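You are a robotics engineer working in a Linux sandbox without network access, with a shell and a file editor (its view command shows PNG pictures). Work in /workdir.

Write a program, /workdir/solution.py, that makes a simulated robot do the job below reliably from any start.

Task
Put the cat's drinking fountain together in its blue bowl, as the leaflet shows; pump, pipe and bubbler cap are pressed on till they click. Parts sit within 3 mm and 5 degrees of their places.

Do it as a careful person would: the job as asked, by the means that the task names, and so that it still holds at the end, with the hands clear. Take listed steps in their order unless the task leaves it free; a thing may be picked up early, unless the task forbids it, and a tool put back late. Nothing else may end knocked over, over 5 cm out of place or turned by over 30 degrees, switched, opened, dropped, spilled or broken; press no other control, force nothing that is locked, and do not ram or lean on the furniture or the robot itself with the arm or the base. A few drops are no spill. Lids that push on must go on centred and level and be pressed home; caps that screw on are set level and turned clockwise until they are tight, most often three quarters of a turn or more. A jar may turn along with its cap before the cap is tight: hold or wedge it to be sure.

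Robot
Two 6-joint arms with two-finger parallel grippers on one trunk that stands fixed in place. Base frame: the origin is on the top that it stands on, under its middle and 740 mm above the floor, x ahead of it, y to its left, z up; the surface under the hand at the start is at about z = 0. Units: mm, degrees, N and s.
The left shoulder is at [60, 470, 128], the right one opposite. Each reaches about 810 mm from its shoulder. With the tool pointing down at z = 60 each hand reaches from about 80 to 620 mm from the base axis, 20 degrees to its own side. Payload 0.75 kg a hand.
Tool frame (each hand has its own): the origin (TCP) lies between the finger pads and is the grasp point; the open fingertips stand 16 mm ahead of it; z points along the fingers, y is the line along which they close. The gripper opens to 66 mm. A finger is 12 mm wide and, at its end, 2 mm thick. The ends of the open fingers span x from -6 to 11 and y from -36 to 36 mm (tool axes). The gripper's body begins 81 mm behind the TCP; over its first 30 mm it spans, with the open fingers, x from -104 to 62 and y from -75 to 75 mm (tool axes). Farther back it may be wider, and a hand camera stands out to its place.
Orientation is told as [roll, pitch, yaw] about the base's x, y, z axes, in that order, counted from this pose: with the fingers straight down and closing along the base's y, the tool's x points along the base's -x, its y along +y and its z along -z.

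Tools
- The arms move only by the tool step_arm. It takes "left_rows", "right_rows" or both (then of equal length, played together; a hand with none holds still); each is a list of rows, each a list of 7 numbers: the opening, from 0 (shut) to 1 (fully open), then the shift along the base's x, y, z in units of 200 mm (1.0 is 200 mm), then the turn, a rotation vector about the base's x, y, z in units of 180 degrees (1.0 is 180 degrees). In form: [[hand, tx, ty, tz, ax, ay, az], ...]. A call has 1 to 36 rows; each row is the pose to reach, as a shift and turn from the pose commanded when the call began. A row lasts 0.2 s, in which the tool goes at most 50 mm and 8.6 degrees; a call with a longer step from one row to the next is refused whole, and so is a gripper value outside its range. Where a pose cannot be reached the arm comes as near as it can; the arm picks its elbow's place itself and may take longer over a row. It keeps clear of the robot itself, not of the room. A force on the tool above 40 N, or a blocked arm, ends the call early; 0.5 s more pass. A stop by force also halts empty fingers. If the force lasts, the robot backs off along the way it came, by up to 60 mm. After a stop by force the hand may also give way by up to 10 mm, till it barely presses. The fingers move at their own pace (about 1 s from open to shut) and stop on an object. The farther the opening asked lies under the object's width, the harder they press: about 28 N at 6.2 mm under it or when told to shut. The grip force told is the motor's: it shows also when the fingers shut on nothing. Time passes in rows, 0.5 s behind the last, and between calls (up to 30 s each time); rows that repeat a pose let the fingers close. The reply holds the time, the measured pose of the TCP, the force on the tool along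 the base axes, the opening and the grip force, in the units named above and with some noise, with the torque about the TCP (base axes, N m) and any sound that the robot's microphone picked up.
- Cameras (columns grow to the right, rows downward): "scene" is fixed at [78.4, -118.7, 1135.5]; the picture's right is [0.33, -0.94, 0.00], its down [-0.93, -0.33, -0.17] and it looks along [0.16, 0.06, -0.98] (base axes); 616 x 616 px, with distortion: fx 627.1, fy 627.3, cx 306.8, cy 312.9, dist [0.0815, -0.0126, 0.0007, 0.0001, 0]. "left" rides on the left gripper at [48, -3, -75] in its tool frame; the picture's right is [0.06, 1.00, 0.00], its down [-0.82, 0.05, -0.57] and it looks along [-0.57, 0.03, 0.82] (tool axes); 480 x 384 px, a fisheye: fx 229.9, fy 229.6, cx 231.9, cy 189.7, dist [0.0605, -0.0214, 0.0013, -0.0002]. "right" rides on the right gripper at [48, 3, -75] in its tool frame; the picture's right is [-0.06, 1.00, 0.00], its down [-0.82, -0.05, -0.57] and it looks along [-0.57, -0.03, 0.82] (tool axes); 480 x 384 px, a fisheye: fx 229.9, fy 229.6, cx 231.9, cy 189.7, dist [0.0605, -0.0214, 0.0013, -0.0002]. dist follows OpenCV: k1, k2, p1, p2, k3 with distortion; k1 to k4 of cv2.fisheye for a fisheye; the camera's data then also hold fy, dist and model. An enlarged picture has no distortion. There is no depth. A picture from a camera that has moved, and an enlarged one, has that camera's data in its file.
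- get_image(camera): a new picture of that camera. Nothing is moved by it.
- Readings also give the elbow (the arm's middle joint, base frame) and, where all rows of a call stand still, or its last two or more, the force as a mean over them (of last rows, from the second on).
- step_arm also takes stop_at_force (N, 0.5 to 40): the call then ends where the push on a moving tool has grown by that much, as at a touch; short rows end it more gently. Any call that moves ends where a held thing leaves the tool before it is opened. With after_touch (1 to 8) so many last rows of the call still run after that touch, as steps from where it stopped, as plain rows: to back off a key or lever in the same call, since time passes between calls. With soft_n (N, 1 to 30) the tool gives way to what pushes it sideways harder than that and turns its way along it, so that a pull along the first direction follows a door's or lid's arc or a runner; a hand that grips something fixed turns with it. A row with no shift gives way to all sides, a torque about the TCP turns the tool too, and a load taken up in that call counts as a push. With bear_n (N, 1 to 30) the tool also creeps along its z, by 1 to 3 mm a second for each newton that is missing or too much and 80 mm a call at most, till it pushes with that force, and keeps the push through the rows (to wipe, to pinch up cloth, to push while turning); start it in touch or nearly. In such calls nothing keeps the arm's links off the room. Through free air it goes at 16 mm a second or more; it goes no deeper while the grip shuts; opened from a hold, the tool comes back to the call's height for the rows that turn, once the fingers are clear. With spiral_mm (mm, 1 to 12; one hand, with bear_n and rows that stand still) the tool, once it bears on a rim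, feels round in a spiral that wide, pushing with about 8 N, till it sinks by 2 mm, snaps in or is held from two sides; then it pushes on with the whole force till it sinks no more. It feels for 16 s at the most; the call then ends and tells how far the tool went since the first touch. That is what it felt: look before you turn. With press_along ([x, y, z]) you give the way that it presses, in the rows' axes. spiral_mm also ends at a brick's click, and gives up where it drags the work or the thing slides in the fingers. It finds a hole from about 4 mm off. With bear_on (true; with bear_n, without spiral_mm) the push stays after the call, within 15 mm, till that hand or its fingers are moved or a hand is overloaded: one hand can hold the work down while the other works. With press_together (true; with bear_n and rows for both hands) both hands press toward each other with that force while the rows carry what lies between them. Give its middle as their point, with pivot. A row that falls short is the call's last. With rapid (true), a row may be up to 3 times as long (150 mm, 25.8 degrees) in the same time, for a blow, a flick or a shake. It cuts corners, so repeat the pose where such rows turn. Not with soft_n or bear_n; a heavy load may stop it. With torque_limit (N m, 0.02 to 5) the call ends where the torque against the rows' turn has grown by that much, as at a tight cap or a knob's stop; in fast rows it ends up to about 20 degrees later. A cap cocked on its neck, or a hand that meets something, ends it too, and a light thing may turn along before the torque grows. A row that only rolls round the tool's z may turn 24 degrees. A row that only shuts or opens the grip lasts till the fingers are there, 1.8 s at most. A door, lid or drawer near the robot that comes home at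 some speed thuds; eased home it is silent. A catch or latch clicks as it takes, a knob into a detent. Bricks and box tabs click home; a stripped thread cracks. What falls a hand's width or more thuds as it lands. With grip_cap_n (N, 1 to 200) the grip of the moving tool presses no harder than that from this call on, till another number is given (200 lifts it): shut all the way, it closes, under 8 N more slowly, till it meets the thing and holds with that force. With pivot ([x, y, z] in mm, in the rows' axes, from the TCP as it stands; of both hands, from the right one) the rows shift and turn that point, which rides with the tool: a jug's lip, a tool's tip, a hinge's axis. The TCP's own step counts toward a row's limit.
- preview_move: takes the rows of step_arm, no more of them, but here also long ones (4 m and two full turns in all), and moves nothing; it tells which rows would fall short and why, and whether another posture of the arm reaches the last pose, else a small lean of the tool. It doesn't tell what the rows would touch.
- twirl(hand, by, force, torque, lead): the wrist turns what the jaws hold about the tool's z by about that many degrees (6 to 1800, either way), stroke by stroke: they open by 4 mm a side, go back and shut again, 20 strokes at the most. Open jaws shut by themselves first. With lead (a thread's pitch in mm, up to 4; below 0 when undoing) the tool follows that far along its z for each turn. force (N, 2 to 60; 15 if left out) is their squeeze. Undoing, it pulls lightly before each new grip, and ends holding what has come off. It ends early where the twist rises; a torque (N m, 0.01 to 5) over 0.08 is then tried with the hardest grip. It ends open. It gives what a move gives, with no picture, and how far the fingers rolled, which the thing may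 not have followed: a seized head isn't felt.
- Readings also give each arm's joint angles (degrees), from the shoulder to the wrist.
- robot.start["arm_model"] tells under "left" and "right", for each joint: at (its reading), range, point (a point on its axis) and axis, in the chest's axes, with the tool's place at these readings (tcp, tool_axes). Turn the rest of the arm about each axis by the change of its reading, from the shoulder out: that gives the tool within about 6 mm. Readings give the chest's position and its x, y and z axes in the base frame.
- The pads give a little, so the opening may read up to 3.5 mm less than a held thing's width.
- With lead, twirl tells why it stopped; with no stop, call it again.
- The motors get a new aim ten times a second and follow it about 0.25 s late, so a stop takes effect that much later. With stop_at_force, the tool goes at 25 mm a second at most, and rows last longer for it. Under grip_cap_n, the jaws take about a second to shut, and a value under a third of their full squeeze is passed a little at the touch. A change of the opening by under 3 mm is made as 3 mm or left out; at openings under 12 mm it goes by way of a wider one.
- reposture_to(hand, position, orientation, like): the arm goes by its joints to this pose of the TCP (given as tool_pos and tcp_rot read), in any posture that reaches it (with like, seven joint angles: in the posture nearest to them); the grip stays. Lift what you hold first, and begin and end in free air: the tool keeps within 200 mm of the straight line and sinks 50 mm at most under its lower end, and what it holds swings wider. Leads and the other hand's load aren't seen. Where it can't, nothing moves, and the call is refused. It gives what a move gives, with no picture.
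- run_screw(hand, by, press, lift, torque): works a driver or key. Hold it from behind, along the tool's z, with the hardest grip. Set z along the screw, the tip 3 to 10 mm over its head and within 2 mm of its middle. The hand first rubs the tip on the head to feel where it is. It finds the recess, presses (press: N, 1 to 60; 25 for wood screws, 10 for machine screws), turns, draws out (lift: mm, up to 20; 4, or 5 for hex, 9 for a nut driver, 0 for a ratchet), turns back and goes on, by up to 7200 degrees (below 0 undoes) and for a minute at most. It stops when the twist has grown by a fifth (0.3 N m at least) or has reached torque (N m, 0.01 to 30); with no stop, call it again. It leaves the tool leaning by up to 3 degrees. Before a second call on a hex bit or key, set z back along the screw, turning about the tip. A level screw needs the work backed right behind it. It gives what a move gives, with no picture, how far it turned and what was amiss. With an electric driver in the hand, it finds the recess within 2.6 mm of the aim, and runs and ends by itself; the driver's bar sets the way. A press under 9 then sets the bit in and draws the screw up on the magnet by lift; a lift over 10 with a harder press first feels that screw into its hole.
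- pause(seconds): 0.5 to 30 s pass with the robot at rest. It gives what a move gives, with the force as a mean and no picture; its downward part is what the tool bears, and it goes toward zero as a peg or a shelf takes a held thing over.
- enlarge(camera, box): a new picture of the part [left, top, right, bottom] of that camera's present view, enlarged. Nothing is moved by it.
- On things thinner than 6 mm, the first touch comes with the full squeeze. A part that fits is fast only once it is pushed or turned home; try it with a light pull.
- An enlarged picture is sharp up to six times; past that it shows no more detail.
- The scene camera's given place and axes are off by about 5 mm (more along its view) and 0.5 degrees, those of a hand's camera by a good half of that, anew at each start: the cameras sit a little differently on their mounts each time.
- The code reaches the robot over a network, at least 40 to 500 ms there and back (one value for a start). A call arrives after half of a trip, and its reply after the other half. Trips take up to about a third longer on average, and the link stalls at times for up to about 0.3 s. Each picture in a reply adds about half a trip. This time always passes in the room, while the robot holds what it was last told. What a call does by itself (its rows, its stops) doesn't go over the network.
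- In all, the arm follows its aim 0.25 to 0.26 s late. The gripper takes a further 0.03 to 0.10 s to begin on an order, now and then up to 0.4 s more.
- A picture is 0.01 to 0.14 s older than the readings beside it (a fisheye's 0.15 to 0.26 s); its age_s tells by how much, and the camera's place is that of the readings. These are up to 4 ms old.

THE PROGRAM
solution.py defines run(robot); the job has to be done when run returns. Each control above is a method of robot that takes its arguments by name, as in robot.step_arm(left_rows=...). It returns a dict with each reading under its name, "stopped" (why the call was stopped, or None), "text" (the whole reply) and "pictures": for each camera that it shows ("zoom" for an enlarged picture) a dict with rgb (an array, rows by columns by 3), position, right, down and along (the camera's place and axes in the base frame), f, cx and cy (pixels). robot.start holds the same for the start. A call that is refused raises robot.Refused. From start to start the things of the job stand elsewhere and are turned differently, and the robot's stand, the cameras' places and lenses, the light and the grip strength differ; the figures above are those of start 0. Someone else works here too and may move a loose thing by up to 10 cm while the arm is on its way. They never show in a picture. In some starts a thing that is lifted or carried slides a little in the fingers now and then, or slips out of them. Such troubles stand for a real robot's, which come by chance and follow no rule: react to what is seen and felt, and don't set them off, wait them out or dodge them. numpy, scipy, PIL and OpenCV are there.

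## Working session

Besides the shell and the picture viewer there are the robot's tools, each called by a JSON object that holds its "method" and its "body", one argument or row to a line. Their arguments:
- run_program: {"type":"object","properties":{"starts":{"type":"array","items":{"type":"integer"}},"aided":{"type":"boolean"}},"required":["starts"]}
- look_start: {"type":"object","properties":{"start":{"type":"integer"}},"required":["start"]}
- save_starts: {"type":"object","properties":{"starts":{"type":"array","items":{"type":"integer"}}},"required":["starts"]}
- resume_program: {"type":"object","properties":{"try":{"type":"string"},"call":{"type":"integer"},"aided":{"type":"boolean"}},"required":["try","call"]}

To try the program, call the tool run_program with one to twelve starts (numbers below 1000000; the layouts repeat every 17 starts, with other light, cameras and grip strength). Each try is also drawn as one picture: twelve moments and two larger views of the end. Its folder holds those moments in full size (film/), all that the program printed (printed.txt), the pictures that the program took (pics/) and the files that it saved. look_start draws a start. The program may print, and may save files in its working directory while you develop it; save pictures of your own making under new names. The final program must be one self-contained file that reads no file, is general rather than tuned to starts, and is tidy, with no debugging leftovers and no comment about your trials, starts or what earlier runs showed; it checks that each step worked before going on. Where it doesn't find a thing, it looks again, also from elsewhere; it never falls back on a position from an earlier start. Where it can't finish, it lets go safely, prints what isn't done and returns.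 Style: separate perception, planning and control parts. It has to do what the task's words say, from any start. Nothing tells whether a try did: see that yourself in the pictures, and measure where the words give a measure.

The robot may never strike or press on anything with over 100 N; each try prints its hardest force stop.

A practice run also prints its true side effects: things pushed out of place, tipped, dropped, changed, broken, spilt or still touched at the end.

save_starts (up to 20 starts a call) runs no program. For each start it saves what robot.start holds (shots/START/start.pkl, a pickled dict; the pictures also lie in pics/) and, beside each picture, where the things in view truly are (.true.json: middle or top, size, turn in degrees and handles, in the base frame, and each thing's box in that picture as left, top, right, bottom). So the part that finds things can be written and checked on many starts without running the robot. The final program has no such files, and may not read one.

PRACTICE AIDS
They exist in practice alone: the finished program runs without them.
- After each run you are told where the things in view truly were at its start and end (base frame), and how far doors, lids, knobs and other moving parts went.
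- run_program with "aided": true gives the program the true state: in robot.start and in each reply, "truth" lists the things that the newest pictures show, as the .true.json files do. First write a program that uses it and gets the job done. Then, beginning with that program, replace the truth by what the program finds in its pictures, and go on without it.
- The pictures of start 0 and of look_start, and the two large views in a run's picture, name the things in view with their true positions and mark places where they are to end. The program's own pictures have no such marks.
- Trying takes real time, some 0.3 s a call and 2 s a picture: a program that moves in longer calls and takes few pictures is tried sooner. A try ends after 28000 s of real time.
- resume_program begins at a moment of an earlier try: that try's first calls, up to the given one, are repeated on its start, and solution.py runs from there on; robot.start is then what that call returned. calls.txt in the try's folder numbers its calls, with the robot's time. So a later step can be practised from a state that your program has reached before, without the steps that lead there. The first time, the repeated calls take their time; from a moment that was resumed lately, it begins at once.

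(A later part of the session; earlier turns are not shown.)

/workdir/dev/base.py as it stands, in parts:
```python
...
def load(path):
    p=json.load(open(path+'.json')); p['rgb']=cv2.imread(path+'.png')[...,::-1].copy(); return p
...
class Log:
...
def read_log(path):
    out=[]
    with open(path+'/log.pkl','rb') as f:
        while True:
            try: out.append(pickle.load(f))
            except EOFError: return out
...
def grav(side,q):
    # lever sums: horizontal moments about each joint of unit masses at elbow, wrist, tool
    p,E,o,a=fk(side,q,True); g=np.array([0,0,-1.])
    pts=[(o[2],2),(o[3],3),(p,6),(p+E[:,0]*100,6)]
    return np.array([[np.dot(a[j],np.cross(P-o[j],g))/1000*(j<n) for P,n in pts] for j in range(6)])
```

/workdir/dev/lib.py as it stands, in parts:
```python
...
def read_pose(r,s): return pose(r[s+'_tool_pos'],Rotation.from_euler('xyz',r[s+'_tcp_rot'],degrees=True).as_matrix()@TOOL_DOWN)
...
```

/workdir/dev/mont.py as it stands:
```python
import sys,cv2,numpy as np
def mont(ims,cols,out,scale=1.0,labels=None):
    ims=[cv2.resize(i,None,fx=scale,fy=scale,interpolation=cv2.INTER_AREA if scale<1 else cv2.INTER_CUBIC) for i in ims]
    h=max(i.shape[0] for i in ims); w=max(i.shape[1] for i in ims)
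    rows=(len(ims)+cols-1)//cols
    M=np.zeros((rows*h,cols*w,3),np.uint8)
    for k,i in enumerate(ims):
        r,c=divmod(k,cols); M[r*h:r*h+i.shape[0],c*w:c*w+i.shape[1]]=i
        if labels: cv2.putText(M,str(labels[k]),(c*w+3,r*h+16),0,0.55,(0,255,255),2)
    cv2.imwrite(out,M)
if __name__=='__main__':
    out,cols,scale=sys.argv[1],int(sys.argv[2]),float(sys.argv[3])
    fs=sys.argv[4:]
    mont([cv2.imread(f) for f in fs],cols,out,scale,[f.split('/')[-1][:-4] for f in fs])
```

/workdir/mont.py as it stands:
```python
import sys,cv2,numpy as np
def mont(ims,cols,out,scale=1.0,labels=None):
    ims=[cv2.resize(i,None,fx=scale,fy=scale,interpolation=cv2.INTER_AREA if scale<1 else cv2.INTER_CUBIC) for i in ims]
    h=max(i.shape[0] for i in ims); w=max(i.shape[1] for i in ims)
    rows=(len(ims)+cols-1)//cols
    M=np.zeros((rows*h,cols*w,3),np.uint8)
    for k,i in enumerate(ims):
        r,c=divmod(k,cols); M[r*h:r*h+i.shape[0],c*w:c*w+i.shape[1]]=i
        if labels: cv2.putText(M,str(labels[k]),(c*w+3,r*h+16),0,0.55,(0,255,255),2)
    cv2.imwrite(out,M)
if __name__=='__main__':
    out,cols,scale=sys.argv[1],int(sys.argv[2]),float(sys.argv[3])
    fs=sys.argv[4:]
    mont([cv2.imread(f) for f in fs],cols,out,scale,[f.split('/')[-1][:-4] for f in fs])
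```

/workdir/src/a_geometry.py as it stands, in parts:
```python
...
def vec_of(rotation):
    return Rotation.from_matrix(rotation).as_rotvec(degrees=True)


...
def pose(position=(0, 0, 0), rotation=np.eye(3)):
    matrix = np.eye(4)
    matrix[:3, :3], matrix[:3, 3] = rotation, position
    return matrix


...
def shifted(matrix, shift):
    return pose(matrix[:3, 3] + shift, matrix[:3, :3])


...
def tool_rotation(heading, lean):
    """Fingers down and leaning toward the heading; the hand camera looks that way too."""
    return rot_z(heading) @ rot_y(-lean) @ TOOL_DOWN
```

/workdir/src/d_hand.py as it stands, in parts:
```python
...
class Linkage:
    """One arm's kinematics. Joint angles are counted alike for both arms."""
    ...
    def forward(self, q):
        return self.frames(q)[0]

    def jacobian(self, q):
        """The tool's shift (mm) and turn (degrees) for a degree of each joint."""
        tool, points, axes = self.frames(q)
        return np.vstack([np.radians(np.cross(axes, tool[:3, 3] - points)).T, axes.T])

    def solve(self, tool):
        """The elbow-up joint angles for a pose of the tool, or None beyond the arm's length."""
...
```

```bash
cd /workdir; cat dev/lib.py dev/base.py; cat dev/t6.py; cat solution.py
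```

```text
import glob as _g
for _f in sorted(_g.glob('/workdir/src/[a-z]_*.py')): exec(compile(open(_f).read(),_f,'exec'))
import pickle, json, sys
from mont import mont
from base import read_log, Log, plots
np.set_printoptions(linewidth=200,suppress=True,precision=2)
def draw(view,items,scale=2,crop=None,screens=()):
    im=cv2.resize(np.clip(view.rgb[...,::-1]*min(3,230/np.percentile(view.rgb,99)),0,255).astype(np.uint8),None,fx=scale,fy=scale,interpolation=cv2.INTER_CUBIC)
    pts=[]
    for k,(model,place) in enumerate(items):
        pr=EdgeProbe(view,model,place,3,[it for j,it in enumerate(items) if j!=k and isinstance(it[0],Model)]+list(screens))
        if not pr.count: continue
        b,t=pr.attraction(0.7); b=b[:,len(pr.offsets)//2]; pts.append(pr.pixels)
        for (u,v),w in zip(pr.pixels,b):
            cv2.circle(im,(int(((u+.5)*scale-.5)*16),int(((v+.5)*scale-.5)*16)),14,(0,255,0) if w>0.35 else (0,0,255),-1,cv2.LINE_AA,4)
    if crop and pts:
        p=np.vstack(pts); c=(p.min(0)+p.max(0))/2*scale; h=np.ptp(p,axis=0).max()*scale*0.55+8
        im=cv2.resize(cv2.getRectSubPix(im,(int(2*h),int(2*h)),tuple(map(float,c))),(crop,crop),interpolation=cv2.INTER_AREA)
    return im
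def short(t): return t['name'].split()[-1]
def true_pose(t):
    n=short(t); c=np.array(t['centre'],float)
    if n=='pipe':
        R=rot_z(t['yaw'])@rot_y(t['tilt']); return pose([c[0],c[1],10.4]-R[:,2]*45,R)
    return pose([c[0],c[1],0],rot_z(t['yaw']))
def read_pose(r,s): return pose(r[s+'_tool_pos'],Rotation.from_euler('xyz',r[s+'_tcp_rot'],degrees=True).as_matrix()@TOOL_DOWN)
def truth_all(i):
    o={}
    for c in('scene','left','right'):
        for t in json.load(open(f'/workdir/shots/{i}/pics/000_{c}.true.json'))['things']:
            if short(t) in SHAPES or short(t)=='leaflet': o[(short(t),tuple(t['centre']))]=dict(t,yaw=t['yaw']+30*(short(t)=='tray'))
    return list(o.values())
import numpy as np, cv2, pickle, json
from scipy.spatial.transform import Rotation as Rot
R0=np.diag([-1.,1.,-1.])
class Cam:
    def __init__(s,p):
        s.pos=np.array(p['position'],float)
        R=np.array([p['right'],p['down'],p['along']],float).T
        u,_,v=np.linalg.svd(R); s.R=u@v
        s.fx=p['f']; s.fy=p.get('fy',p['f']); s.cx=p['cx']; s.cy=p['cy']
        s.model=p.get('model','pinhole'); s.dist=np.array(p.get('dist',[0]*5),float)
        s.rgb=p.get('rgb')
    def proj_c(s,P):
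        x,y,z=P[...,0],P[...,1],P[...,2]
        if s.model=='fisheye':
            r=np.hypot(x,y)+1e-9; th=np.arctan2(r,z); t2=th*th; k=s.dist
            d=th*(1+t2*(k[0]+t2*(k[1]+t2*(k[2]+t2*k[3]))))/r
            a,b=x*d,y*d
        else:
            a,b=x/z,y/z
            if s.model=='radial':
                k1,k2,p1,p2,k3=s.dist; r2=a*a+b*b; f=1+r2*(k1+r2*(k2+r2*k3))
                a,b=a*f+2*p1*a*b+p2*(r2+2*a*a), b*f+p1*(r2+2*b*b)+2*p2*a*b
        return np.stack([s.fx*a+s.cx,s.fy*b+s.cy],-1)
    def proj(s,P): return s.proj_c((np.asarray(P,float)-s.pos)@s.R)
def load(path):
    p=json.load(open(path+'.json')); p['rgb']=cv2.imread(path+'.png')[...,::-1].copy(); return p
def pose_of(r,side):
    return np.array(r[side+'_tool_pos'],float), Rot.from_euler('xyz',r[side+'_tcp_rot'],degrees=True).as_matrix()@R0
def rows_to(d,rv,g=1.0,step=40,hold=0):
    d=np.array(d,float); rv=np.array(rv,float)
    n=int(max(1,np.ceil(np.linalg.norm(d)/step),np.ceil(np.linalg.norm(rv)/8)))
    rows=[[g,*(d*(i+1)/n/200),*(rv*(i+1)/n/180)] for i in range(n)]
    return rows+[rows[-1]]*hold
def move(robot,last,side,p,R,g=1.0,**k):
    p0,Ra=pose_of(last,side)
    rv=Rot.from_matrix(R@Ra.T).as_rotvec(degrees=True)
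    return robot.step_arm(**{side+'_rows':rows_to(np.array(p)-p0,rv,g)},**k)
def orient(heading,tilt=0,spin=0):
    # tool down, camera on the side opposite to heading; tilt leans the fingers toward the heading
    return Rot.from_euler('z',heading,degrees=True).as_matrix()@Rot.from_euler('y',-tilt,degrees=True).as_matrix()@Rot.from_euler('z',spin,degrees=True).as_matrix()@R0

def rz(a): c,s=np.cos(np.radians(a)),np.sin(np.radians(a)); return np.array([[c,-s,0],[s,c,0],[0,0,1.]])
def ry(a): c,s=np.cos(np.radians(a)),np.sin(np.radians(a)); return np.array([[c,0,s],[0,1.,0],[-s,0,c]])
L1,L2,L3,BEND=305.9,300.0,199.7,11.24
SH={'left':np.array([60,470,128.]),'right':np.array([60,-470,128.])}
def canon(r,side):
    q=np.delete(np.array(r[side+'_joint angles']),2)
    return q*([-1,1,1,-1,1,-1] if side=='left' else 1)
def fk(side,q,full=False):
    A=rz(q[0]); e=SH[side]+A@ry(q[1]+BEND)@[0,0,L1]; B=A@ry(q[1]+q[2]); w=e+B[:,2]*L2
    C=B@rz(q[3]); D=C@ry(q[4]); E=D@rz(q[5]); p=w+E[:,2]*L3
    if full: return p,E,np.array([SH[side],SH[side],e,w,w,w]),np.array([[0,0,1.],A[:,1],A[:,1],B[:,2],C[:,1],D[:,2]])
    return p,E
def ik(side,p,R,near=None):
    w=p-R[:,2]*L3-SH[side]; d=np.linalg.norm(w)
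    if d>L1+L2-0.5 or d<20: return None
    q0=np.degrees(np.arctan2(w[1],w[0])); t=np.degrees(np.arctan2(np.hypot(w[0],w[1]),w[2]))
    a=np.degrees(np.arccos((L1*L1+d*d-L2*L2)/(2*L1*d))); b=np.degrees(np.arccos((L2*L2+d*d-L1*L1)/(2*L2*d)))
    q1=t-a-BEND; q2=t+b-q1; M=(rz(q0)@ry(t+b)).T@R
    q4=np.degrees(np.arccos(np.clip(M[2,2],-1,1))); q3=np.degrees(np.arctan2(M[1,2],M[0,2])); q5=np.degrees(np.arctan2(M[2,1],-M[2,0]))
    return np.array([q0,q1,q2,q3,q4,q5])
def jac(side,q):
    p,E,o,a=fk(side,q,True)
    return np.vstack([np.cross(a,p-o).T/1000,a.T])
class Log:
    def __init__(s,robot): s.robot=robot; s.start=robot.start; s.Refused=robot.Refused; s.f=open('log.pkl','wb'); pickle.dump(('start',{},robot.start),s.f)
    def __getattr__(s,n):
        def call(**k):
            r=getattr(s.robot,n)(**k); pickle.dump((n,k,dict(r)),s.f); s.f.flush(); return r
        return call
def read_log(path):
    out=[]
    with open(path+'/log.pkl','rb') as f:
        while True:
            try: out.append(pickle.load(f))
            except EOFError: return out
def plots(sets,cols,out,w=300,h=240):
    from mont import mont
    ims=[]
    for name,x,y in sets:
        im=np.full((h,w,3),255,np.uint8); x=np.asarray(x,float); y=np.asarray(y,float)
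        X=lambda v:(20+(v-x.min())/(np.ptp(x)+1e-9)*(w-30)); Y=lambda v:(h-20-(v-y.min())/(np.ptp(y)+1e-9)*(h-45))
        cv2.line(im,(0,int(Y(0))),(w,int(Y(0))),(200,200,200)); cv2.line(im,(int(X(0)),0),(int(X(0)),h),(200,200,200))
        for a,b in zip(x,y): cv2.circle(im,(int(X(a)),int(Y(b))),2,(180,0,0),-1)
        cv2.putText(im,f'{name} y {y.min():.2f}..{y.max():.2f}',(2,12),0,0.42,(0,0,0)); cv2.putText(im,f'x {x.min():.2f}..{x.max():.2f}',(2,h-4),0,0.42,(0,0,0))
        cv2.rectangle(im,(0,0),(w-1,h-1),(0,0,0)); ims.append(im)
    mont(ims,cols,out)
def grav(side,q):
    # lever sums: horizontal moments about each joint of unit masses at elbow, wrist, tool
    p,E,o,a=fk(side,q,True); g=np.array([0,0,-1.])
    pts=[(o[2],2),(o[3],3),(p,6),(p+E[:,0]*100,6)]
    return np.array([[np.dot(a[j],np.cross(P-o[j],g))/1000*(j<n) for P,n in pts] for j in range(6)])
from lib import *
D,M=pickle.load(open('fing.pkl','rb'))
out=[];ims=[]
for run,i in (('006_start16',16),('006_start0',0)):
    L=read_log('../runs/'+run); st=L[0][2]; T=[t for t in truth_all(i) if short(t)!='leaflet']; mount={}; link={}
    for s in M:
        v=View(st['pictures'][s]); v.pose=M[s]; f=fit_model([v],Fingers(st[s+'_finger_gap']),pose(),[2.5,2.5,2.5,.01,.01,.01],tries=300)
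        mount[s]=inverse(f.pose)@M[s]; link[s]=Linkage(st['arm_model'][s],np.array([0,0,128.]))
    last=st; prev={s:link[s].solve(read_pose(st,s)) for s in M}; dirs={s:np.zeros(6) for s in M}
    for n,k,r in L[1:]:
        if n=='step_arm':
            last=r
            for s in M:
                q=link[s].solve(read_pose(r,s)); dirs[s]=np.clip(dirs[s]+(q-prev[s])/0.4,-1,1); prev[s]=q
        elif n=='get_image':
            s=k['camera']; v=View(r['pictures'][s]); tool=v.pose@inverse(M[s]); v.pose=tool@mount[s]
            Fingers(last[s+'_finger_gap']).blank(v,mount[s])
            o=pose(v.pose[:3,3]); m=Model([(SHAPES[short(t)],inverse(o)@true_pose(t)) for t in T])
            f=fit_model([v],m,o,[6,6,6,2.5,2.5,2.5],tries=400)
            if f.support<0.4:
                for j in range(5):
                    g=fit_model([v],m,o@twist(np.random.randn(6)*[4,4,4,2,2,2]),[6,6,6,2,2,2],tries=300)
                    if g.support>f.support: f=g
            true=o@inverse(f.pose)@tool; e=np.r_[true[:3,3]-tool[:3,3],vec_of(true[:3,:3]@tool[:3,:3].T)]
            sd=np.sqrt(np.diag(np.linalg.inv(f.information+1e-4*np.eye(6))))
            out.append(dict(run=run,side=s,q=link[s].solve(tool),true=true,tool=tool,dirs=dirs[s].copy(),sup=f.support,n=f.count,info=f.information,o=o,link=link[s]))
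            if len(out)%7==0: print(run,s,'%.2f'%f.support,f.count,e,sd)
            if len(out)%12==5:
                im=draw(v,[(m,f.pose)],1.25); im[cv2.resize(v.clear,im.shape[1::-1])==0,0]=120; ims.append(im)
pickle.dump([{k:v for k,v in o.items() if k!='link'} for o in out],open('cal.pkl','wb'))
print(np.round([o['sup'] for o in out],2))
mont(ims[:6],3,'../tmp/a.png')
import sys; sys.path.insert(0,'/workdir/dev')
from base import *
def run(robot):
    robot=Log(robot); r=robot.start
    rng=np.random.default_rng(1)
    B=[t['centre'] for t in r['truth'] if 'bowl' in t['name']][0]
    park={'left':([380,500,280],orient(0)),'right':([380,-500,280],orient(0))}
    def jmove(r,side,p,R,g=1.0):
        p0,Ra=pose_of(r,side); qa=ik(side,p0,Ra); qb=ik(side,np.array(p,float),R)
        n=int(max(np.abs(qb-qa).max()/5.0,np.linalg.norm(p-p0)/30,2))+1
        rows=[]
        for i in range(1,n+1):
            t=i/n; Rr=fk(side,qa+(qb-qa)*t)[1]; pp=p0+(p-p0)*t
            rows.append((pp,Rr))
        while rows:
            part,rows=rows[:30],rows[30:]
            r=robot.step_arm(**{side+'_rows':[[g,*((a-p0)/200),*(Rot.from_matrix(b@Ra.T).as_rotvec(degrees=True)/180)] for a,b in part]})
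            p0,Ra=part[-1]
            if r['stopped']: print(r['stopped'])
        return r
    for s in park: r=jmove(r,s,np.array(park[s][0],float),park[s][1])
    for s in park:
        for g in (1,0.66,0.33,0.0):
            r=robot.step_arm(**{s+'_rows':[[g,0,0,0,0,0,0]]*4}); robot.get_image(camera=s)
            if g in (0,1): robot.enlarge(camera=s,box=[130,60,330,260])
        sg=1 if s=='left' else -1
        k=0
        while k<22:
            near=k%3!=2
            p=np.array([B[0]+rng.uniform(-110,40),B[1]+rng.uniform(-30,150)*sg,rng.uniform(150,230)]) if near else np.array([rng.uniform(200,400),sg*rng.uniform(200,420),rng.uniform(130,200)])
            az=np.degrees(np.arctan2(*(p-SH[s])[1::-1]))
            R=orient(az+rng.uniform(-140,140)*(k%2)+rng.uniform(-20,20),rng.uniform(-22,25))
            q=ik(s,p,R)
            if q is None or abs(q[5])>165 or not 25<q[4]<118 or q[2]<25: continue
            r=jmove(r,s,p,R); k+=1
            robot.get_image(camera=s)
            d=rng.normal(size=3)*5
            r=robot.step_arm(**{s+'_rows':rows_to(d,rng.normal(size=3)*1.5,hold=2)})
            if k%2==0: robot.get_image(camera=s)
            if k in (3,9,15):
                c=Cam(robot.start['pictures']['scene']); uv=np.clip(c.proj(p+[0,0,90]),110,505)
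                robot.enlarge(camera='scene',box=[float(v) for v in (*(uv-110),*(uv+110))])
        r=jmove(r,s,np.array(park[s][0],float),park[s][1])
```

View /workdir/start0/pics/000_scene.png

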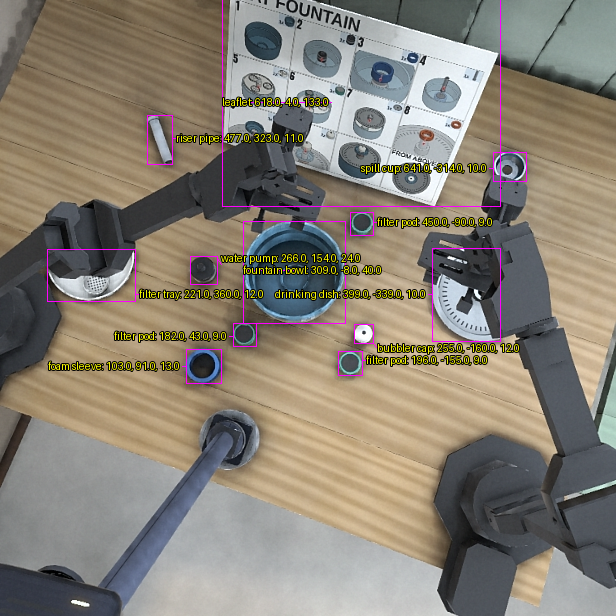

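```bash
cd /workdir/dev; cat > t7.py <<'E'
from lib import *
C=pickle.load(open('cal.pkl','rb'))
from base import grav
st=read_log('../runs/006_start0')[0][2]
link={s:Linkage(st['arm_model'][s],np.array([0,0,128.])) for s in ('left','right')}
print(link['left'].limits, link['right'].limits)
def rows(c,feat):
    lk=link[c['side']]; J=lk.jacobian(c['q']); G=grav(c['side'],c['q'])
    cols=[]
    if 'off' in feat: cols+= [J[:,j]*1.0 for j in range(6)]
    if 'base' in feat:
        d=c['tool'][:3,3]-lk.shoulder
        cols+=[np.r_[a*2,0,0,0] for a in np.eye(3)]+[np.r_[np.radians(np.cross(a,d)),a]*0.5 for a in np.eye(3)[:2]]
    if 'toolo' in feat:
        R=c['tool'][:3,:3]
        cols+=[np.r_[R[:,a]*1,0,0,0] for a in range(3)]+[np.r_[0,0,0,R[:,a]]*0.3 for a in range(3)]
    if 'grav' in feat: cols+=[J[:,1]*G[1,0]*2,J[:,1]*G[1,1]*2,J[:,1]*G[1,2]*2,J[:,2]*G[2,1]*2,J[:,2]*G[2,2]*2,J[:,3]*G[3,2]*3,J[:,4]*G[4,2]*3]
    if 'dirs' in feat: cols+=[J[:,j]*c['dirs'][j]*0.3 for j in range(6)]
    if 'gs' in feat: cols+=[J[:,j]*np.tanh(G[j,2]/0.02)*0.3 for j in (3,4)]
    if 'gain' in feat: cols+=[J[:,j]*(c['q'][j]-[0,20,70,0,80,0][j])*0.01 for j in range(6)]
    if 'ecc' in feat: cols+=[J[:,j]*f(np.radians(c['q'][j]))*0.5 for j in range(6) for f in (np.sin,np.cos)]
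    return np.array(cols).T
def err(c): return np.r_[c['true'][:3,3]-c['tool'][:3,3],vec_of(c['true'][:3,:3]@c['tool'][:3,:3].T)]
def W(c):
    d=c['tool'][:3,3]-c['o'][:3,3]
    A=np.eye(6); A[:3,3:]=np.array([np.radians(np.cross(a,d)) for a in np.eye(3)]).T
    cov=A@np.linalg.inv(c['info']+1e-3*np.eye(6))@A.T+np.diag([.4,.4,.4,.1,.1,.1])**2
    return np.linalg.cholesky(np.linalg.inv(cov)).T
for feat in (['off'],['off','toolo'],['off','toolo','base'],['off','toolo','base','grav'],['off','toolo','base','dirs'],['off','toolo','base','gain'],['off','toolo','base','ecc'],['off','toolo','base','grav','dirs'],['off','toolo','base','grav','dirs','gs'],['off','toolo','base','grav','dirs','gs','ecc']):
    print(feat)
    for run in ('006_start0','006_start16'):
        for s in link:
            S=[c for c in C if c['run']==run and c['side']==s and c['sup']>0.45]
            A=[rows(c,feat) for c in S]; e=[err(c) for c in S]; Ws=[W(c) for c in S]
            def fit(idx):
                AA=np.vstack([Ws[i]@A[i] for i in idx]); b=np.concatenate([Ws[i]@e[i] for i in idx])
                return np.linalg.solve(AA.T@AA+np.eye(AA.shape[1])*2,AA.T@b)
            res=np.array([e[i]-A[i]@fit([j for j in range(len(S)) if np.abs(S[j]['q']-S[i]['q']).max()>12]) for i in range(len(S))])
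            print('  ',run[4:],s[0],len(S),'cv rms',np.sqrt((res**2).mean(0)),'raw',np.std(e,0) if len(feat)==1 else '', fit(range(len(S))) if len(feat) in(1,6) else '')
E
OMP_NUM_THREADS=1 python t7.py
```

```text
[[-175.  175.]
 [-104.   70.]
 [   2.  178.]
 [-175.  175.]
 [-105.  126.]
 [-175.  175.]] [[-175.  175.]
 [-104.   70.]
 [   2.  178.]
 [-175.  175.]
 [-105.  126.]
 [-175.  175.]]
['off']
   start0 l 37 cv rms [1.21 1.19 1.02 0.27 0.26 0.11] raw [1.22 0.94 1.53 0.29 0.6  0.27] [-0.16  0.25 -0.14  1.21  0.68  0.6 ]
   start0 r 37 cv rms [1.48 1.09 0.85 0.17 0.21 0.11] raw [1.14 1.16 0.67 0.34 0.34 0.2 ] [-0.4  -0.56  0.86  0.49 -0.65 -1.58]
   start16 l 26 cv rms [1.6  1.2  0.96 0.3  0.41 0.1 ] raw [1.85 1.07 1.05 0.29 0.45 0.2 ] [ 0.52 -0.31  0.41 -1.02 -0.44 -1.2 ]/workdir/dev/t7.py:39: RuntimeWarning: Mean of empty slice.
  print('  ',run[4:],s[0],len(S),'cv rms',np.sqrt((res**2).mean(0)),'raw',np.std(e,0) if len(feat)==1 else '', fit(range(len(S))) if len(feat) in(1,6) else '')
numpy/_core/_methods.py:144: RuntimeWarning: invalid value encountered in scalar divide
  ret = ret.dtype.type(ret / rcount)
numpy/_core/_methods.py:222: RuntimeWarning: Degrees of freedom <= 0 for slice
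  ret = _var(a, axis=axis, dtype=dtype, out=out, ddof=ddof,
numpy/_core/_methods.py:180: RuntimeWarning: invalid value encountered in divide
  arrmean = um.true_divide(arrmean, div, out=arrmean,
numpy/_core/_methods.py:214: RuntimeWarning: invalid value encountered in scalar divide
  ret = ret.dtype.type(ret / rcount)
Traceback (most recent call last):
  File "/workdir/dev/t7.py", line 39, in <module>
    print('  ',run[4:],s[0],len(S),'cv rms',np.sqrt((res**2).mean(0)),'raw',np.std(e,0) if len(feat)==1 else '', fit(range(len(S))) if len(feat) in(1,6) else '')
                                                                                                                 ~~~^^^^^^^^^^^^^^^
  File "/workdir/dev/t7.py", line 36, in fit
    AA=np.vstack([Ws[i]@A[i] for i in idx]); b=np.concatenate([Ws[i]@e[i] for i in idx])
ValueError: need at least one array to concatenate
```

```bash
cd /workdir/dev; sed -i "s/            A=\[rows(c,feat) for c in S\]/            if len(S)<5: continue\n            A=[rows(c,feat) for c in S]/" t7.py; OMP_NUM_THREADS=1 python t7.py | tail -n +13; cat ../runs/006_start16/printed.txt | tail -5
```

```text
   start0 l 37 cv rms [1.21 1.19 1.02 0.27 0.26 0.11] raw [1.22 0.94 1.53 0.29 0.6  0.27] [-0.16  0.25 -0.14  1.21  0.68  0.6 ]
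   start0 r 37 cv rms [1.48 1.09 0.85 0.17 0.21 0.11] raw [1.14 1.16 0.67 0.34 0.34 0.2 ] [-0.4  -0.56  0.86  0.49 -0.65 -1.58]
   start16 l 26 cv rms [1.6  1.2  0.96 0.3  0.41 0.1 ] raw [1.85 1.07 1.05 0.29 0.45 0.2 ] [ 0.52 -0.31  0.41 -1.02 -0.44 -1.2 ]
['off', 'toolo']
   start0 l 37 cv rms [1.18 0.93 1.01 0.17 0.2  0.1 ] raw  
   start0 r 37 cv rms [1.15 0.72 0.45 0.18 0.2  0.11] raw  
   start16 l 26 cv rms [1.5  0.76 0.92 0.21 0.39 0.1 ] raw  
['off', 'toolo', 'base']
   start0 l 37 cv rms [0.77 0.56 0.95 0.17 0.24 0.08] raw  
   start0 r 37 cv rms [0.56 0.53 0.51 0.19 0.16 0.1 ] raw  
   start16 l 26 cv rms [1.1  0.79 0.93 0.18 0.33 0.1 ] raw  
['off', 'toolo', 'base', 'grav']
   start0 l 37 cv rms [0.72 0.49 0.92 0.17 0.23 0.08] raw  
   start0 r 37 cv rms [0.61 0.58 0.5  0.17 0.15 0.1 ] raw  
   start16 l 26 cv rms [1.12 0.84 0.93 0.19 0.34 0.1 ] raw  
['off', 'toolo', 'base', 'dirs']
   start0 l 37 cv rms [0.72 0.54 0.93 0.18 0.24 0.08] raw  
   start0 r 37 cv rms [0.59 0.54 0.52 0.19 0.15 0.1 ] raw  
   start16 l 26 cv rms [1.1  0.81 0.93 0.19 0.34 0.11] raw  
['off', 'toolo', 'base', 'gain']
   start0 l 37 cv rms [0.66 0.56 0.96 0.18 0.24 0.09] raw  
   start0 r 37 cv rms [0.65 0.55 0.46 0.17 0.15 0.1 ] raw  
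   start16 l 26 cv rms [1.09 0.95 0.96 0.18 0.34 0.1 ] raw  
['off', 'toolo', 'base', 'ecc']
   start0 l 37 cv rms [0.72 0.5  0.9  0.17 0.23 0.09] raw  
   start0 r 37 cv rms [0.63 0.56 0.46 0.17 0.15 0.12] raw  
   start16 l 26 cv rms [1.09 0.97 0.96 0.18 0.34 0.12] raw  
['off', 'toolo', 'base', 'grav', 'dirs']
   start0 l 37 cv rms [0.65 0.47 0.9  0.17 0.23 0.09] raw  
   start0 r 37 cv rms [0.61 0.58 0.51 0.18 0.15 0.1 ] raw  
   start16 l 26 cv rms [1.08 0.82 0.92 0.19 0.34 0.11] raw  
['off', 'toolo', 'base', 'grav', 'dirs', 'gs']
   start0 l 37 cv rms [0.67 0.49 0.9  0.16 0.23 0.08] raw  [-0.35  0.19 -1.02  1.02  0.97  0.39  1.17  0.29 -1.2   0.22 -0.24  1.02 -0.   -1.45 -0.2  -1.02  0.12 -0.35  0.71 -0.55  0.05  1.18 -0.29 -0.39 -0.06 -0.09 -0.02 -0.01 -0.08 -0.    0.13 -0.3 ]
   start0 r 37 cv rms [0.62 0.58 0.51 0.18 0.15 0.1 ] raw  [-0.12  0.1   0.43  0.45 -0.63 -1.24  0.62 -0.83  0.04  0.17  0.27  1.7   0.3  -1.34  0.12 -0.26 -0.37  0.12 -0.19 -0.12 -0.01  0.15 -0.65 -0.2  -0.    0.    0.01  0.02  0.03  0.04  0.13  0.01]
   start16 l 26 cv rms [1.09 0.81 0.92 0.19 0.34 0.11] raw  [ 0.28 -0.03 -0.06 -0.88 -0.43 -1.32  0.15  0.41  0.19 -0.13  0.7   1.22  0.38 -1.3  -0.55 -0.82 -0.4   0.07 -0.05 -0.12  0.06  0.48 -0.23 -0.7  -0.08  0.13  0.02 -0.06  0.    0.01  0.01  0.27]
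['off', 'toolo', 'base', 'grav', 'dirs', 'gs', 'ecc']
   start0 l 37 cv rms [0.7  0.49 0.86 0.16 0.23 0.1 ] raw  
   start0 r 37 cv rms [0.67 0.57 0.48 0.17 0.15 0.12] raw  
   start16 l 26 cv rms [1.12 0.97 0.95 0.19 0.35 0.15] raw  
           ~~~~~~~~~~~~^^
Refused: row 1 steps farther than a row can; nothing moved
```

```bash
cd /workdir/dev; cat > t8.py <<'E'
exec(open('t7.py').read().split("for feat in")[0])
feat=['off','toolo','base','grav']
sets=[]
for run,s in (('006_start0','left'),('006_start16','left'),('006_start0','right')):
    S=[c for c in C if c['run']==run and c['side']==s and c['sup']>0.45]
    A=[rows(c,feat) for c in S]; e=[err(c) for c in S]; Ws=[W(c) for c in S]
    AA=np.vstack([w@a for w,a in zip(Ws,A)]); b=np.concatenate([w@x for w,x in zip(Ws,e)])
    x=np.linalg.solve(AA.T@AA+np.eye(AA.shape[1])*2,AA.T@b)
    res=np.array([e[i]-A[i]@x for i in range(len(S))])
    if s=='left':
      for c,r in zip(S,res):
        R=c['tool'][:3,:3]
        print(run[-2:],c['q'].round(0),'%.2f %4d'%(c['sup'],c['n']),'tool',np.r_[R.T@r[:3],R.T@r[3:]],'jt',np.linalg.solve(link[s].jacobian(c['q']),r),c['dirs'].round(0).astype(int)) if (np.abs(r[:3]).max()>1.1 or np.abs(r[3:]).max()>0.3) else None
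    print(np.median(np.abs(res),0)*1.48)
E
OMP_NUM_THREADS=1 python t8.py | tail -n +13
```

```text
t0 [  6.  -6.  87.  -1. 100.   6.] 0.69  277 tool [-1.42 -0.39  0.45 -0.    0.36 -0.  ] jt [-0.12  0.48 -0.43  0.04  0.3  -0.12] [ 1 -1  0 -1 -1  1]
t0 [  6.  -6.  87.  -1. 101.   6.] 0.70  286 tool [-1.39  0.26  0.11  0.04  0.34  0.01] jt [ 0.02  0.49 -0.51  0.    0.36  0.03] [ 1 -1  0 -1 -1  1]
t0 [-15. -14. 120.  -9.  52.  21.] 0.70  267 tool [-1.19  0.59 -1.26  0.09  0.32  0.22] jt [ 0.08  0.23 -0.63  0.05  0.73  0.22] [ 1 -1  1 -1 -1 -1]
t0 [-65.  -2.  98.  -3.  70.  15.] 0.64 1017 tool [-0.01  1.51  0.28  0.31 -0.06 -0.07] jt [ 0.42  0.1  -0.06 -0.44  0.01  0.49] [-1 -1  1  1 -1 -1]
t0 [-60.  42.  29.   6. 104. -42.] 0.73  813 tool [ 0.89 -0.05 -3.06  0.12 -0.46  0.08] jt [-0.19 -0.79  0.93  0.24 -0.54 -0.07] [-1  1 -1  1  1 -1]
t0 [-72.  24.  64.   1.  87. -12.] 0.64 1039 tool [ 0.61 -0.62  1.21 -0.34 -0.23  0.09] jt [-0.25 -0.22  0.6   0.41 -0.53 -0.19] [-1 -1  1 -1 -1  1]
[0.47 0.53 0.57 0.18 0.18 0.08]
16 [  6.  -6.  87.  -1. 100.   6.] 0.64  637 tool [-1.42 -0.09 -0.94 -0.05  0.38  0.07] jt [-0.09  0.54 -0.77  0.08  0.59 -0.01] [ 1 -1  0 -1  1  1]
16 [  6.  -6.  87.  -1. 100.   6.] 0.61  599 tool [-2.18  0.5   0.18  0.07  0.45  0.08] jt [ 0.06  0.72 -0.74 -0.02  0.48  0.14] [ 1 -1  0 -1  1  1]
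16 [  6.  -6.  87.  -1. 100.   6.] 0.61  619 tool [-1.79  0.5   0.4   0.08  0.47  0.1 ] jt [ 0.08  0.65 -0.63 -0.04  0.45  0.17] [ 1 -1  0 -1  0  1]
16 [  6.  -6.  87.  -1. 100.   6.] 0.66  619 tool [-2.43  0.46 -0.24  0.04  0.59  0.11] jt [ 0.03  0.87 -0.99  0.02  0.72  0.13] [ 1 -1  0 -1  1  1]
16 [-59.   5.  94.   1.  84.  26.] 0.59  931 tool [-0.22 -1.05  2.56 -0.56 -0.25  0.01] jt [-0.35 -0.31  0.88  0.38 -1.04 -0.4 ] [-1  1 -1  1  1  1]
16 [-59.   6.  93.  -1.  85.  26.] 0.59  925 tool [-0.09 -0.35  2.34 -0.44 -0.23  0.06] jt [-0.21 -0.24  0.74  0.28 -0.9  -0.17] [-1  1 -1 -1  1  1]
16 [-59.  15.  81. -15.  96. 124.] 0.71  510 tool [ 0.4  -1.71 -1.09 -0.38 -0.11 -0.08] jt [ 0.34 -0.38  0.39 -0.23 -0.17  0.22] [-1  1 -1 -1  1  1]
16 [-54.   9.  87.   2.  64.  -8.] 0.67  732 tool [ 1.21  0.1   0.19  0.13 -0.45  0.03] jt [ 0.03 -0.48  0.86 -0.08 -0.85  0.08] [-1  1 -1  1 -1  1]
16 [ -63.    8.   90.    7.   94. -142.] 0.62  814 tool [ 0.16  1.68 -0.35  0.49 -0.07  0.04] jt [-0.43 -0.34  0.39  0.35 -0.25 -0.36] [-1 -1  1  1 -1 -1]
16 [ -63.    8.   88.    6.   96. -144.] 0.61  805 tool [-0.03  1.71 -0.69  0.35  0.06  0.01] jt [-0.33 -0.35  0.32  0.18 -0.18 -0.29] [-1  0 -1 -1  1 -1]
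[0.73 0.43 0.47 0.13 0.22 0.11]
[0.48 0.42 0.59 0.14 0.14 0.1 ]
```

```bash
cd /workdir/dev; cat fr.py; cat fr2.py; ls ../runs/005_start14 ../runs/004_start0; python - <<'E'
from lib import *
L=read_log('../runs/005_start14')
print(len(L))
for n,k,r in L[20:24]: print(n,{a:np.round(b,4).tolist() for a,b in k.items()}); 
print(L[22][2]['text'])
E
```

```text
from base import *
from scipy.optimize import least_squares
S=[]
for row,(run,side) in enumerate((('006_start0','left'),('006_start0','right'),('006_start16','left'))):
    L=read_log('../runs/'+run)
    ST=[(np.array(k[side+'_rows'][-1]),r) for n,k,r in L[1:] if n=='step_arm' and side+'_rows' in k]
    Q=np.array([ik(side,*pose_of(r,side)) for w,r in ST]); tau=np.array([jac(side,q).T@np.r_[r[side+'_ft_force'],r[side+'_wrist_torque']] for q,(w,r) in zip(Q,ST)])
    G=np.array([grav(side,q) for q in Q])
    def dq(x):
        p,R=pose_of(L[0][2],side); p=p+x[:3]; R=Rot.from_rotvec(x[3:6],degrees=True).as_matrix()@R; out=[]
        for (w,r),q in zip(ST,Q):
            p=p+w[1:4]*200; R=Rot.from_rotvec(w[4:]*180,degrees=True).as_matrix()@R
            qc=ik(side,p,R); out.append(np.zeros(6) if qc is None else qc-q)
        return np.array(out)
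    def res(x): return (dq(x)+x[6:12]*(tau+G@x[12:16])).ravel()
    x=least_squares(res,np.r_[np.zeros(6),np.ones(6),np.ones(4)],loss='soft_l1',f_scale=0.1).x
    print(run,side,'cmd0',np.round(pose_of(L[0][2],side)[0]+x[:3],1),np.round(x[:6],2),'deg/Nm',np.round(x[6:12],3),'N',np.round(x[12:],2),'res',np.round(res(x).reshape(-1,6).std(0),3))
    s=dq(x)+x[6:12]*(G@x[12:16])
    for j in range(6): S.append((f'J{j+1} s vs dq',np.clip(np.diff(Q[:,j]),-3,3),s[1:,j]))
plots(S,6,'../tmp/a.png')
from base import *
np.set_printoptions(linewidth=200,suppress=True,precision=2)
side='left'; L=read_log('../runs/006_start16')
p,R=pose_of(L[0][2],side); p=p+[0.4,0.1,7.2]; R=Rot.from_rotvec([-0.9,-0.7,0],degrees=True).as_matrix()@R; q0=None
for n,k,r in L[1:]:
    if n!='step_arm' or side+'_rows' not in k: continue
    w=np.array(k[side+'_rows'][-1]); p=p+w[1:4]*200; R=Rot.from_rotvec(w[4:]*180,degrees=True).as_matrix()@R
    q=ik(side,*pose_of(r,side)); qc=ik(side,p,R)
    tau=jac(side,q).T@np.r_[r[side+'_ft_force'],r[side+'_wrist_torque']]
    if q0 is not None and qc is not None: print('move',np.round(q-q0,1),'cmd-q',qc-q,'tau',tau, [l for l in r['text'].split('\n') if ':' not in l or 'short' in l])
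    q0=q
../runs/004_start0:
calls.txt
film
film.png
pics
printed.txt
solution.py

../runs/005_start14:
calls.txt
film
film.png
pics
printed.txt
solution.py
zooms.pklTraceback (most recent call last):
  File "<stdin>", line 2, in <module>
  File "/workdir/dev/base.py", line 73, in read_log
    with open(path+'/log.pkl','rb') as f:
         ~~~~^^^^^^^^^^^^^^^^^^^^^^
FileNotFoundError: [Errno 2] No such file or directory: '../runs/005_start14/log.pkl'
```

```bash
cd /workdir; cat > solution.py <<'E'
import sys; sys.path.insert(0,'/workdir/dev')
from lib import *
def run(robot):
    robot=Log(robot); r=robot.start; s='left'
    lk=Linkage(r['arm_model'][s],np.array([0,0,128.]))
    aim=shifted(read_pose(r,s),[0,0,8]); aq=lk.solve(aim)
    def go(dq,g=1.0,n=None,**k):
        nonlocal aq
        n=n or int(np.abs(dq).max()/3.5)+1; a=lk.forward(aq); rows=[]
        for i in range(1,n+1):
            b=lk.forward(aq+dq*i/n); rows.append([g,*((b[:3,3]-a[:3,3])/200),*(vec_of(b[:3,:3]@a[:3,:3].T)/180)])
        aq=aq+dq
        return robot.step_arm(left_rows=rows,**k)
    for P,hd,ln in (([350,100,200],-50,10),([350,280,120],-30,0)):
        r=go(lk.solve(pose(P,tool_rotation(hd,ln)))-aq); q0=lk.solve(read_pose(r,s)); a0=aq
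        print('posture',q0,aq-q0)
        for d in [0.2]*11+[-0.2]*12+[0,0.5,0.5,0.5,0.5,0.5,0,-1.5,-1,-1,-1]:
            r=go(np.ones(6)*d); q=lk.solve(read_pose(r,s))
            print('%.1f'%(aq-a0)[0],q-q0)
    r=go(lk.solve(pose([350,280,45],tool_rotation(-30,0)))-aq,g=0)
    print(r['text'])
    r=robot.step_arm(left_rows=[[0,0,0,-i*10/200,0,0,0] for i in range(1,6)],stop_at_force=12); print(r['text'])
    r=robot.step_arm(left_rows=[[0,0,0,0,0,0,0]]*3); print([r[k] for k in r if k.startswith('left') and ('pos' in k or 'force' in k)])
    r=robot.step_arm(left_rows=[[0,0,0,20/200,0,0,0]]); print([r[k] for k in r if k.startswith('left') and ('pos' in k or 'force' in k)])
    r=robot.step_arm(left_rows=[[0,0,0,0,0,0,0]]*10,bear_n=15); print(r['text'])
    r=robot.step_arm(left_rows=[[0,0,0,0,0,0,0]]*3); print([r[k] for k in r if k.startswith('left') and ('pos' in k or 'force' in k)])
    r=robot.step_arm(left_rows=[[0,0,0,20/200,0,0,0]]); print([r[k] for k in r if k.startswith('left') and ('pos' in k or 'force' in k)])
    r=robot.step_arm(left_rows=[[0,0,0,0,0,0,0]]*3,bear_n=15,spiral_mm=4); print(r['text'])
    r=robot.step_arm(left_rows=[[0,0,0,20/200,0,0,0]]); print([r[k] for k in r if k.startswith('left') and ('pos' in k or 'force' in k)])
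    r=robot.preview_move(left_rows=[[0,-1.2,0.7,0.3,0,0,0]]); print({k:v for k,v in r.items()})
E
```

```text
(no output)
```

{"method": "run_program", "body": {
  "starts": [0],
  "aided": true
}}

```text
start 0: the program crashed; ended at 0 s after 0 calls; force stops 0; side effects: none; picture: runs/007_start0/film.png
truly, at the start (base frame, mm): fountain bowl middle [309.0, -8.0, 40.0], turned -1.0 degrees; foam sleeve middle [103.0, 91.0, 13.0], turned 89.0 degrees; filter tray middle [221.0, 360.0, 12.0], turned -175.0 degrees; filter pod middle [196.0, -155.0, 9.0], turned 98.0 degrees; filter pod middle [182.0, 43.0, 9.0], turned -168.0 degrees; filter pod middle [450.0, -90.0, 9.0], turned 67.0 degrees; drinking dish middle [399.0, -339.0, 10.0], turned -88.0 degrees; seal ring middle [415.0, 176.0, 5.0], turned -77.0 degrees; spill cup middle [641.0, -314.0, 10.0], turned 92.0 degrees; water pump middle [266.0, 154.0, 24.0], turned -53.0 degrees; riser pipe middle [477.0, 323.0, 11.0], turned -141.0 degrees; bubbler cap middle [255.0, -160.0, 12.0], turned 3.0 degrees; leaflet middle [618.0, 4.0, 133.0], turned -88.0 degrees
truly, at the end (base frame, mm): fountain bowl middle [309.0, -8.0, 40.0], turned -1.0 degrees; foam sleeve middle [103.0, 91.0, 13.0], turned 89.0 degrees; filter tray middle [221.0, 360.0, 12.0], turned -175.0 degrees; filter pod middle [196.0, -155.0, 9.0], turned 98.0 degrees; filter pod middle [182.0, 43.0, 9.0], turned -168.0 degrees; filter pod middle [450.0, -90.0, 9.0], turned 67.0 degrees; drinking dish middle [399.0, -339.0, 10.0], turned -88.0 degrees; seal ring middle [415.0, 176.0, 5.0], turned -77.0 degrees; spill cup middle [641.0, -314.0, 10.0], turned 92.0 degrees; water pump middle [266.0, 154.0,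 24.0], turned -53.0 degrees; riser pipe middle [477.0, 323.0, 11.0], turned -141.0 degrees; bubbler cap middle [255.0, -160.0, 12.0], turned 3.0 degrees; leaflet middle [618.0, 4.0, 133.0], turned -88.0 degrees
Traceback (most recent call last):
  File "solution.py", line 15, in run
    r=go(lk.solve(pose(P,tool_rotation(hd,ln)))-aq); q0=lk.solve(read_pose(r,s)); a0=aq
         ~~~~~~~~~~~~~~~~~~~~~~~~~~~~~~~~~~~~~~^~~
TypeError: unsupported operand type(s) for -: 'float' and 'NoneType'
```

```bash
cd /workdir; sed -i 's/aim=shifted(read_pose(r,s),\[0,0,8\]); aq=lk.solve(aim)/aq=lk.solve(read_pose(r,s))+[0,-0.7,-0.5,0,0,0]/' solution.py; cd dev; OMP_NUM_THREADS=1 python fr.py
```

```text
006_start0 left cmd0 [351.   37.9 239.2] [ 0.35  0.71 11.03 -1.21 -0.77  0.11] deg/Nm [-0.057  0.145  0.283  0.61  -0.044  5.336] N [3.71 5.52 3.54 0.94] res [0.178 0.66  0.449 0.168 0.314 0.231]
006_start0 right cmd0 [ 328.1 -258.5  272.3] [ 0.51  0.72  6.16  0.62 -0.94  0.11] deg/Nm [ 0.16   0.184  0.327  0.531 -0.108  5.769] N [-14.32   4.56   7.37  -5.64] res [0.239 0.567 0.375 0.184 0.263 0.252]
006_start16 left cmd0 [320.5 149.2 235.5] [ 0.4   0.12  7.23 -0.91 -0.68 -0.02] deg/Nm [ 0.714  0.09   0.271  0.721 -0.061  5.115] N [4.59 2.45 3.44 1.24] res [0.237 0.576 0.312 0.155 0.243 0.216]
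```

{"method": "run_program", "body": {
  "starts": [0],
  "aided": true
}}

```text
start 0: the program ran to its end; ended at 116 s after 80 calls; force stops 0; side effects: none; picture: runs/008_start0/film.png
truly, at the start (base frame, mm): fountain bowl middle [309.0, -8.0, 40.0], turned -1.0 degrees; foam sleeve middle [103.0, 91.0, 13.0], turned 89.0 degrees; filter tray middle [221.0, 360.0, 12.0], turned -175.0 degrees; filter pod middle [196.0, -155.0, 9.0], turned 98.0 degrees; filter pod middle [182.0, 43.0, 9.0], turned -168.0 degrees; filter pod middle [450.0, -90.0, 9.0], turned 67.0 degrees; drinking dish middle [399.0, -339.0, 10.0], turned -88.0 degrees; seal ring middle [415.0, 176.0, 5.0], turned -77.0 degrees; spill cup middle [641.0, -314.0, 10.0], turned 92.0 degrees; water pump middle [266.0, 154.0, 24.0], turned -53.0 degrees; riser pipe middle [477.0, 323.0, 11.0], turned -141.0 degrees; bubbler cap middle [255.0, -160.0, 12.0], turned 3.0 degrees; leaflet middle [618.0, 4.0, 133.0], turned -88.0 degrees
truly, at the end (base frame, mm): fountain bowl middle [309.0, -8.0, 40.0], turned -1.0 degrees; foam sleeve middle [103.0, 91.0, 13.0], turned 89.0 degrees; filter tray middle [221.0, 360.0, 12.0], turned -175.0 degrees; filter pod middle [196.0, -155.0, 9.0], turned 98.0 degrees; filter pod middle [182.0, 43.0, 9.0], turned -168.0 degrees; filter pod middle [450.0, -90.0, 9.0], turned 67.0 degrees; drinking dish middle [399.0, -339.0, 10.0], turned -88.0 degrees; seal ring middle [415.0, 176.0, 5.0], turned -77.0 degrees; spill cup middle [641.0, -314.0, 10.0], turned 92.0 degrees; water pump middle [266.0, 154.0, 24.0], turned -53.0 degrees; riser pipe middle [477.0, 323.0, 11.0], turned -141.0 degrees; bubbler cap middle [255.0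, -160.0, 12.0], turned 3.0 degrees; leaflet middle [618.0, 4.0, 133.0], turned -88.0 degrees
 0.2, 98.0, 37.9]
right_elbow: [96.9, -441.0, 430.0]
left joints allow a turn about the tool's z of: [170.0, -170.0]
the left tool went since the first touch: [-0.4, 0.0, 0.0]
chest position: [-0.1, 0.0, 128.1]
chest axes: [[1.0, 0.0, 0.0001], [0.0, 1.0, 0.0001], [-0.0001, -0.0001, 1.0]]
[[341.7, 286.8, 23.6], [-0.4, 0.1, -4.0], 20.0]
{'stopped': None, 'text': "left hand would fall short: row 1 (row 1: the arm would meet the robot's body; short by 67.0 mm and 0.0 degrees; no clear posture reaches the last pose from here)", 'left hand would fall short': "row 1 (row 1: the arm would meet the robot's body; short by 67.0 mm and 0.0 degrees; no clear posture reaches the last pose from here)", 'truth': [{'name': 'fountain bowl', 'centre': [309.0, -8.0, 40.0], 'size': [176.0, 176.0, 80.0], 'yaw': -1.0, 'tilt': 0, 'foot_top_z': [0.0, 80.0]}, {'name': 'foam sleeve', 'centre': [103.0, 91.0, 13.0], 'size': [59.0, 59.0, 26.0], 'yaw': 89.0, 'tilt': 0, 'foot_top_z': [0.0, 26.0]}, {'name': 'filter tray', 'centre': [221.0, 360.0, 12.0], 'size': [159.0, 159.0, 24.0], 'yaw': -175.0, 'tilt': 0, 'foot_top_z': [0.0, 24.0]}, {'name': 'filter pod', 'centre': [196.0, -155.0, 9.0], 'size': [40.0, 40.0, 17.0], 'yaw': 98.0, 'tilt': 0, 'foot_top_z': [0.0, 17.0]}, {'name': 'filter pod', 'centre': [182.0, 43.0, 9.0], 'size': [40.0, 40.0, 17.0], 'yaw': -168.0, 'tilt': 0, 'foot_top_z': [0.0, 17.0]}, {'name': 'filter pod', 'centre': [450.0, -90.0, 9.0], 'size': [40.0, 40.0, 17.0], 'yaw': 67.0, 'tilt': 0, 'foot_top_z': [0.0, 17.0]}, {'name': 'drinking dish', 'centre': [399.0, -339.0, 10.0], 'size': [178.0, 178.0, 20.0], 'yaw': -88.0, 'tilt': 0, 'foot_top_z': [0.0, 20.0]}, {'name': 'seal ring', 'centre': [415.0,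 176.0, 5.0], 'size': [32.0, 32.0, 10.0], 'yaw': -77.0, 'tilt': 0, 'foot_top_z': [0.0, 10.0]}, {'name': 'spill cup', 'centre': [641.0, -314.0, 10.0], 'size': [58.0, 57.0, 20.0], 'yaw': 92.0, 'tilt': 0, 'foot_top_z': [0.0, 20.0]}, {'name': 'water pump', 'centre': [266.0, 154.0, 24.0], 'size': [44.0, 44.0, 48.0], 'yaw': -53.0, 'tilt': 0, 'foot_top_z': [0.0, 48.0]}, {'name': 'riser pipe', 'centre': [477.0, 323.0, 11.0], 'size': [24.0, 24.0, 90.0], 'yaw': -141.0, 'tilt': 92, 'foot_top_z': [-3.0, 24.0]}, {'name': 'bubbler cap', 'centre': [255.0, -160.0, 12.0], 'size': [32.0, 32.0, 23.0], 'yaw': 3.0, 'tilt': 0, 'foot_top_z': [0.0, 23.0]}, {'name': 'leaflet', 'centre': [618.0, 4.0, 133.0], 'size': [420.0, 193.0, 265.0], 'yaw': -88.0, 'tilt': 0, 'foot_top_z': [0.0, 265.0]}], 'pictures': {}}
```

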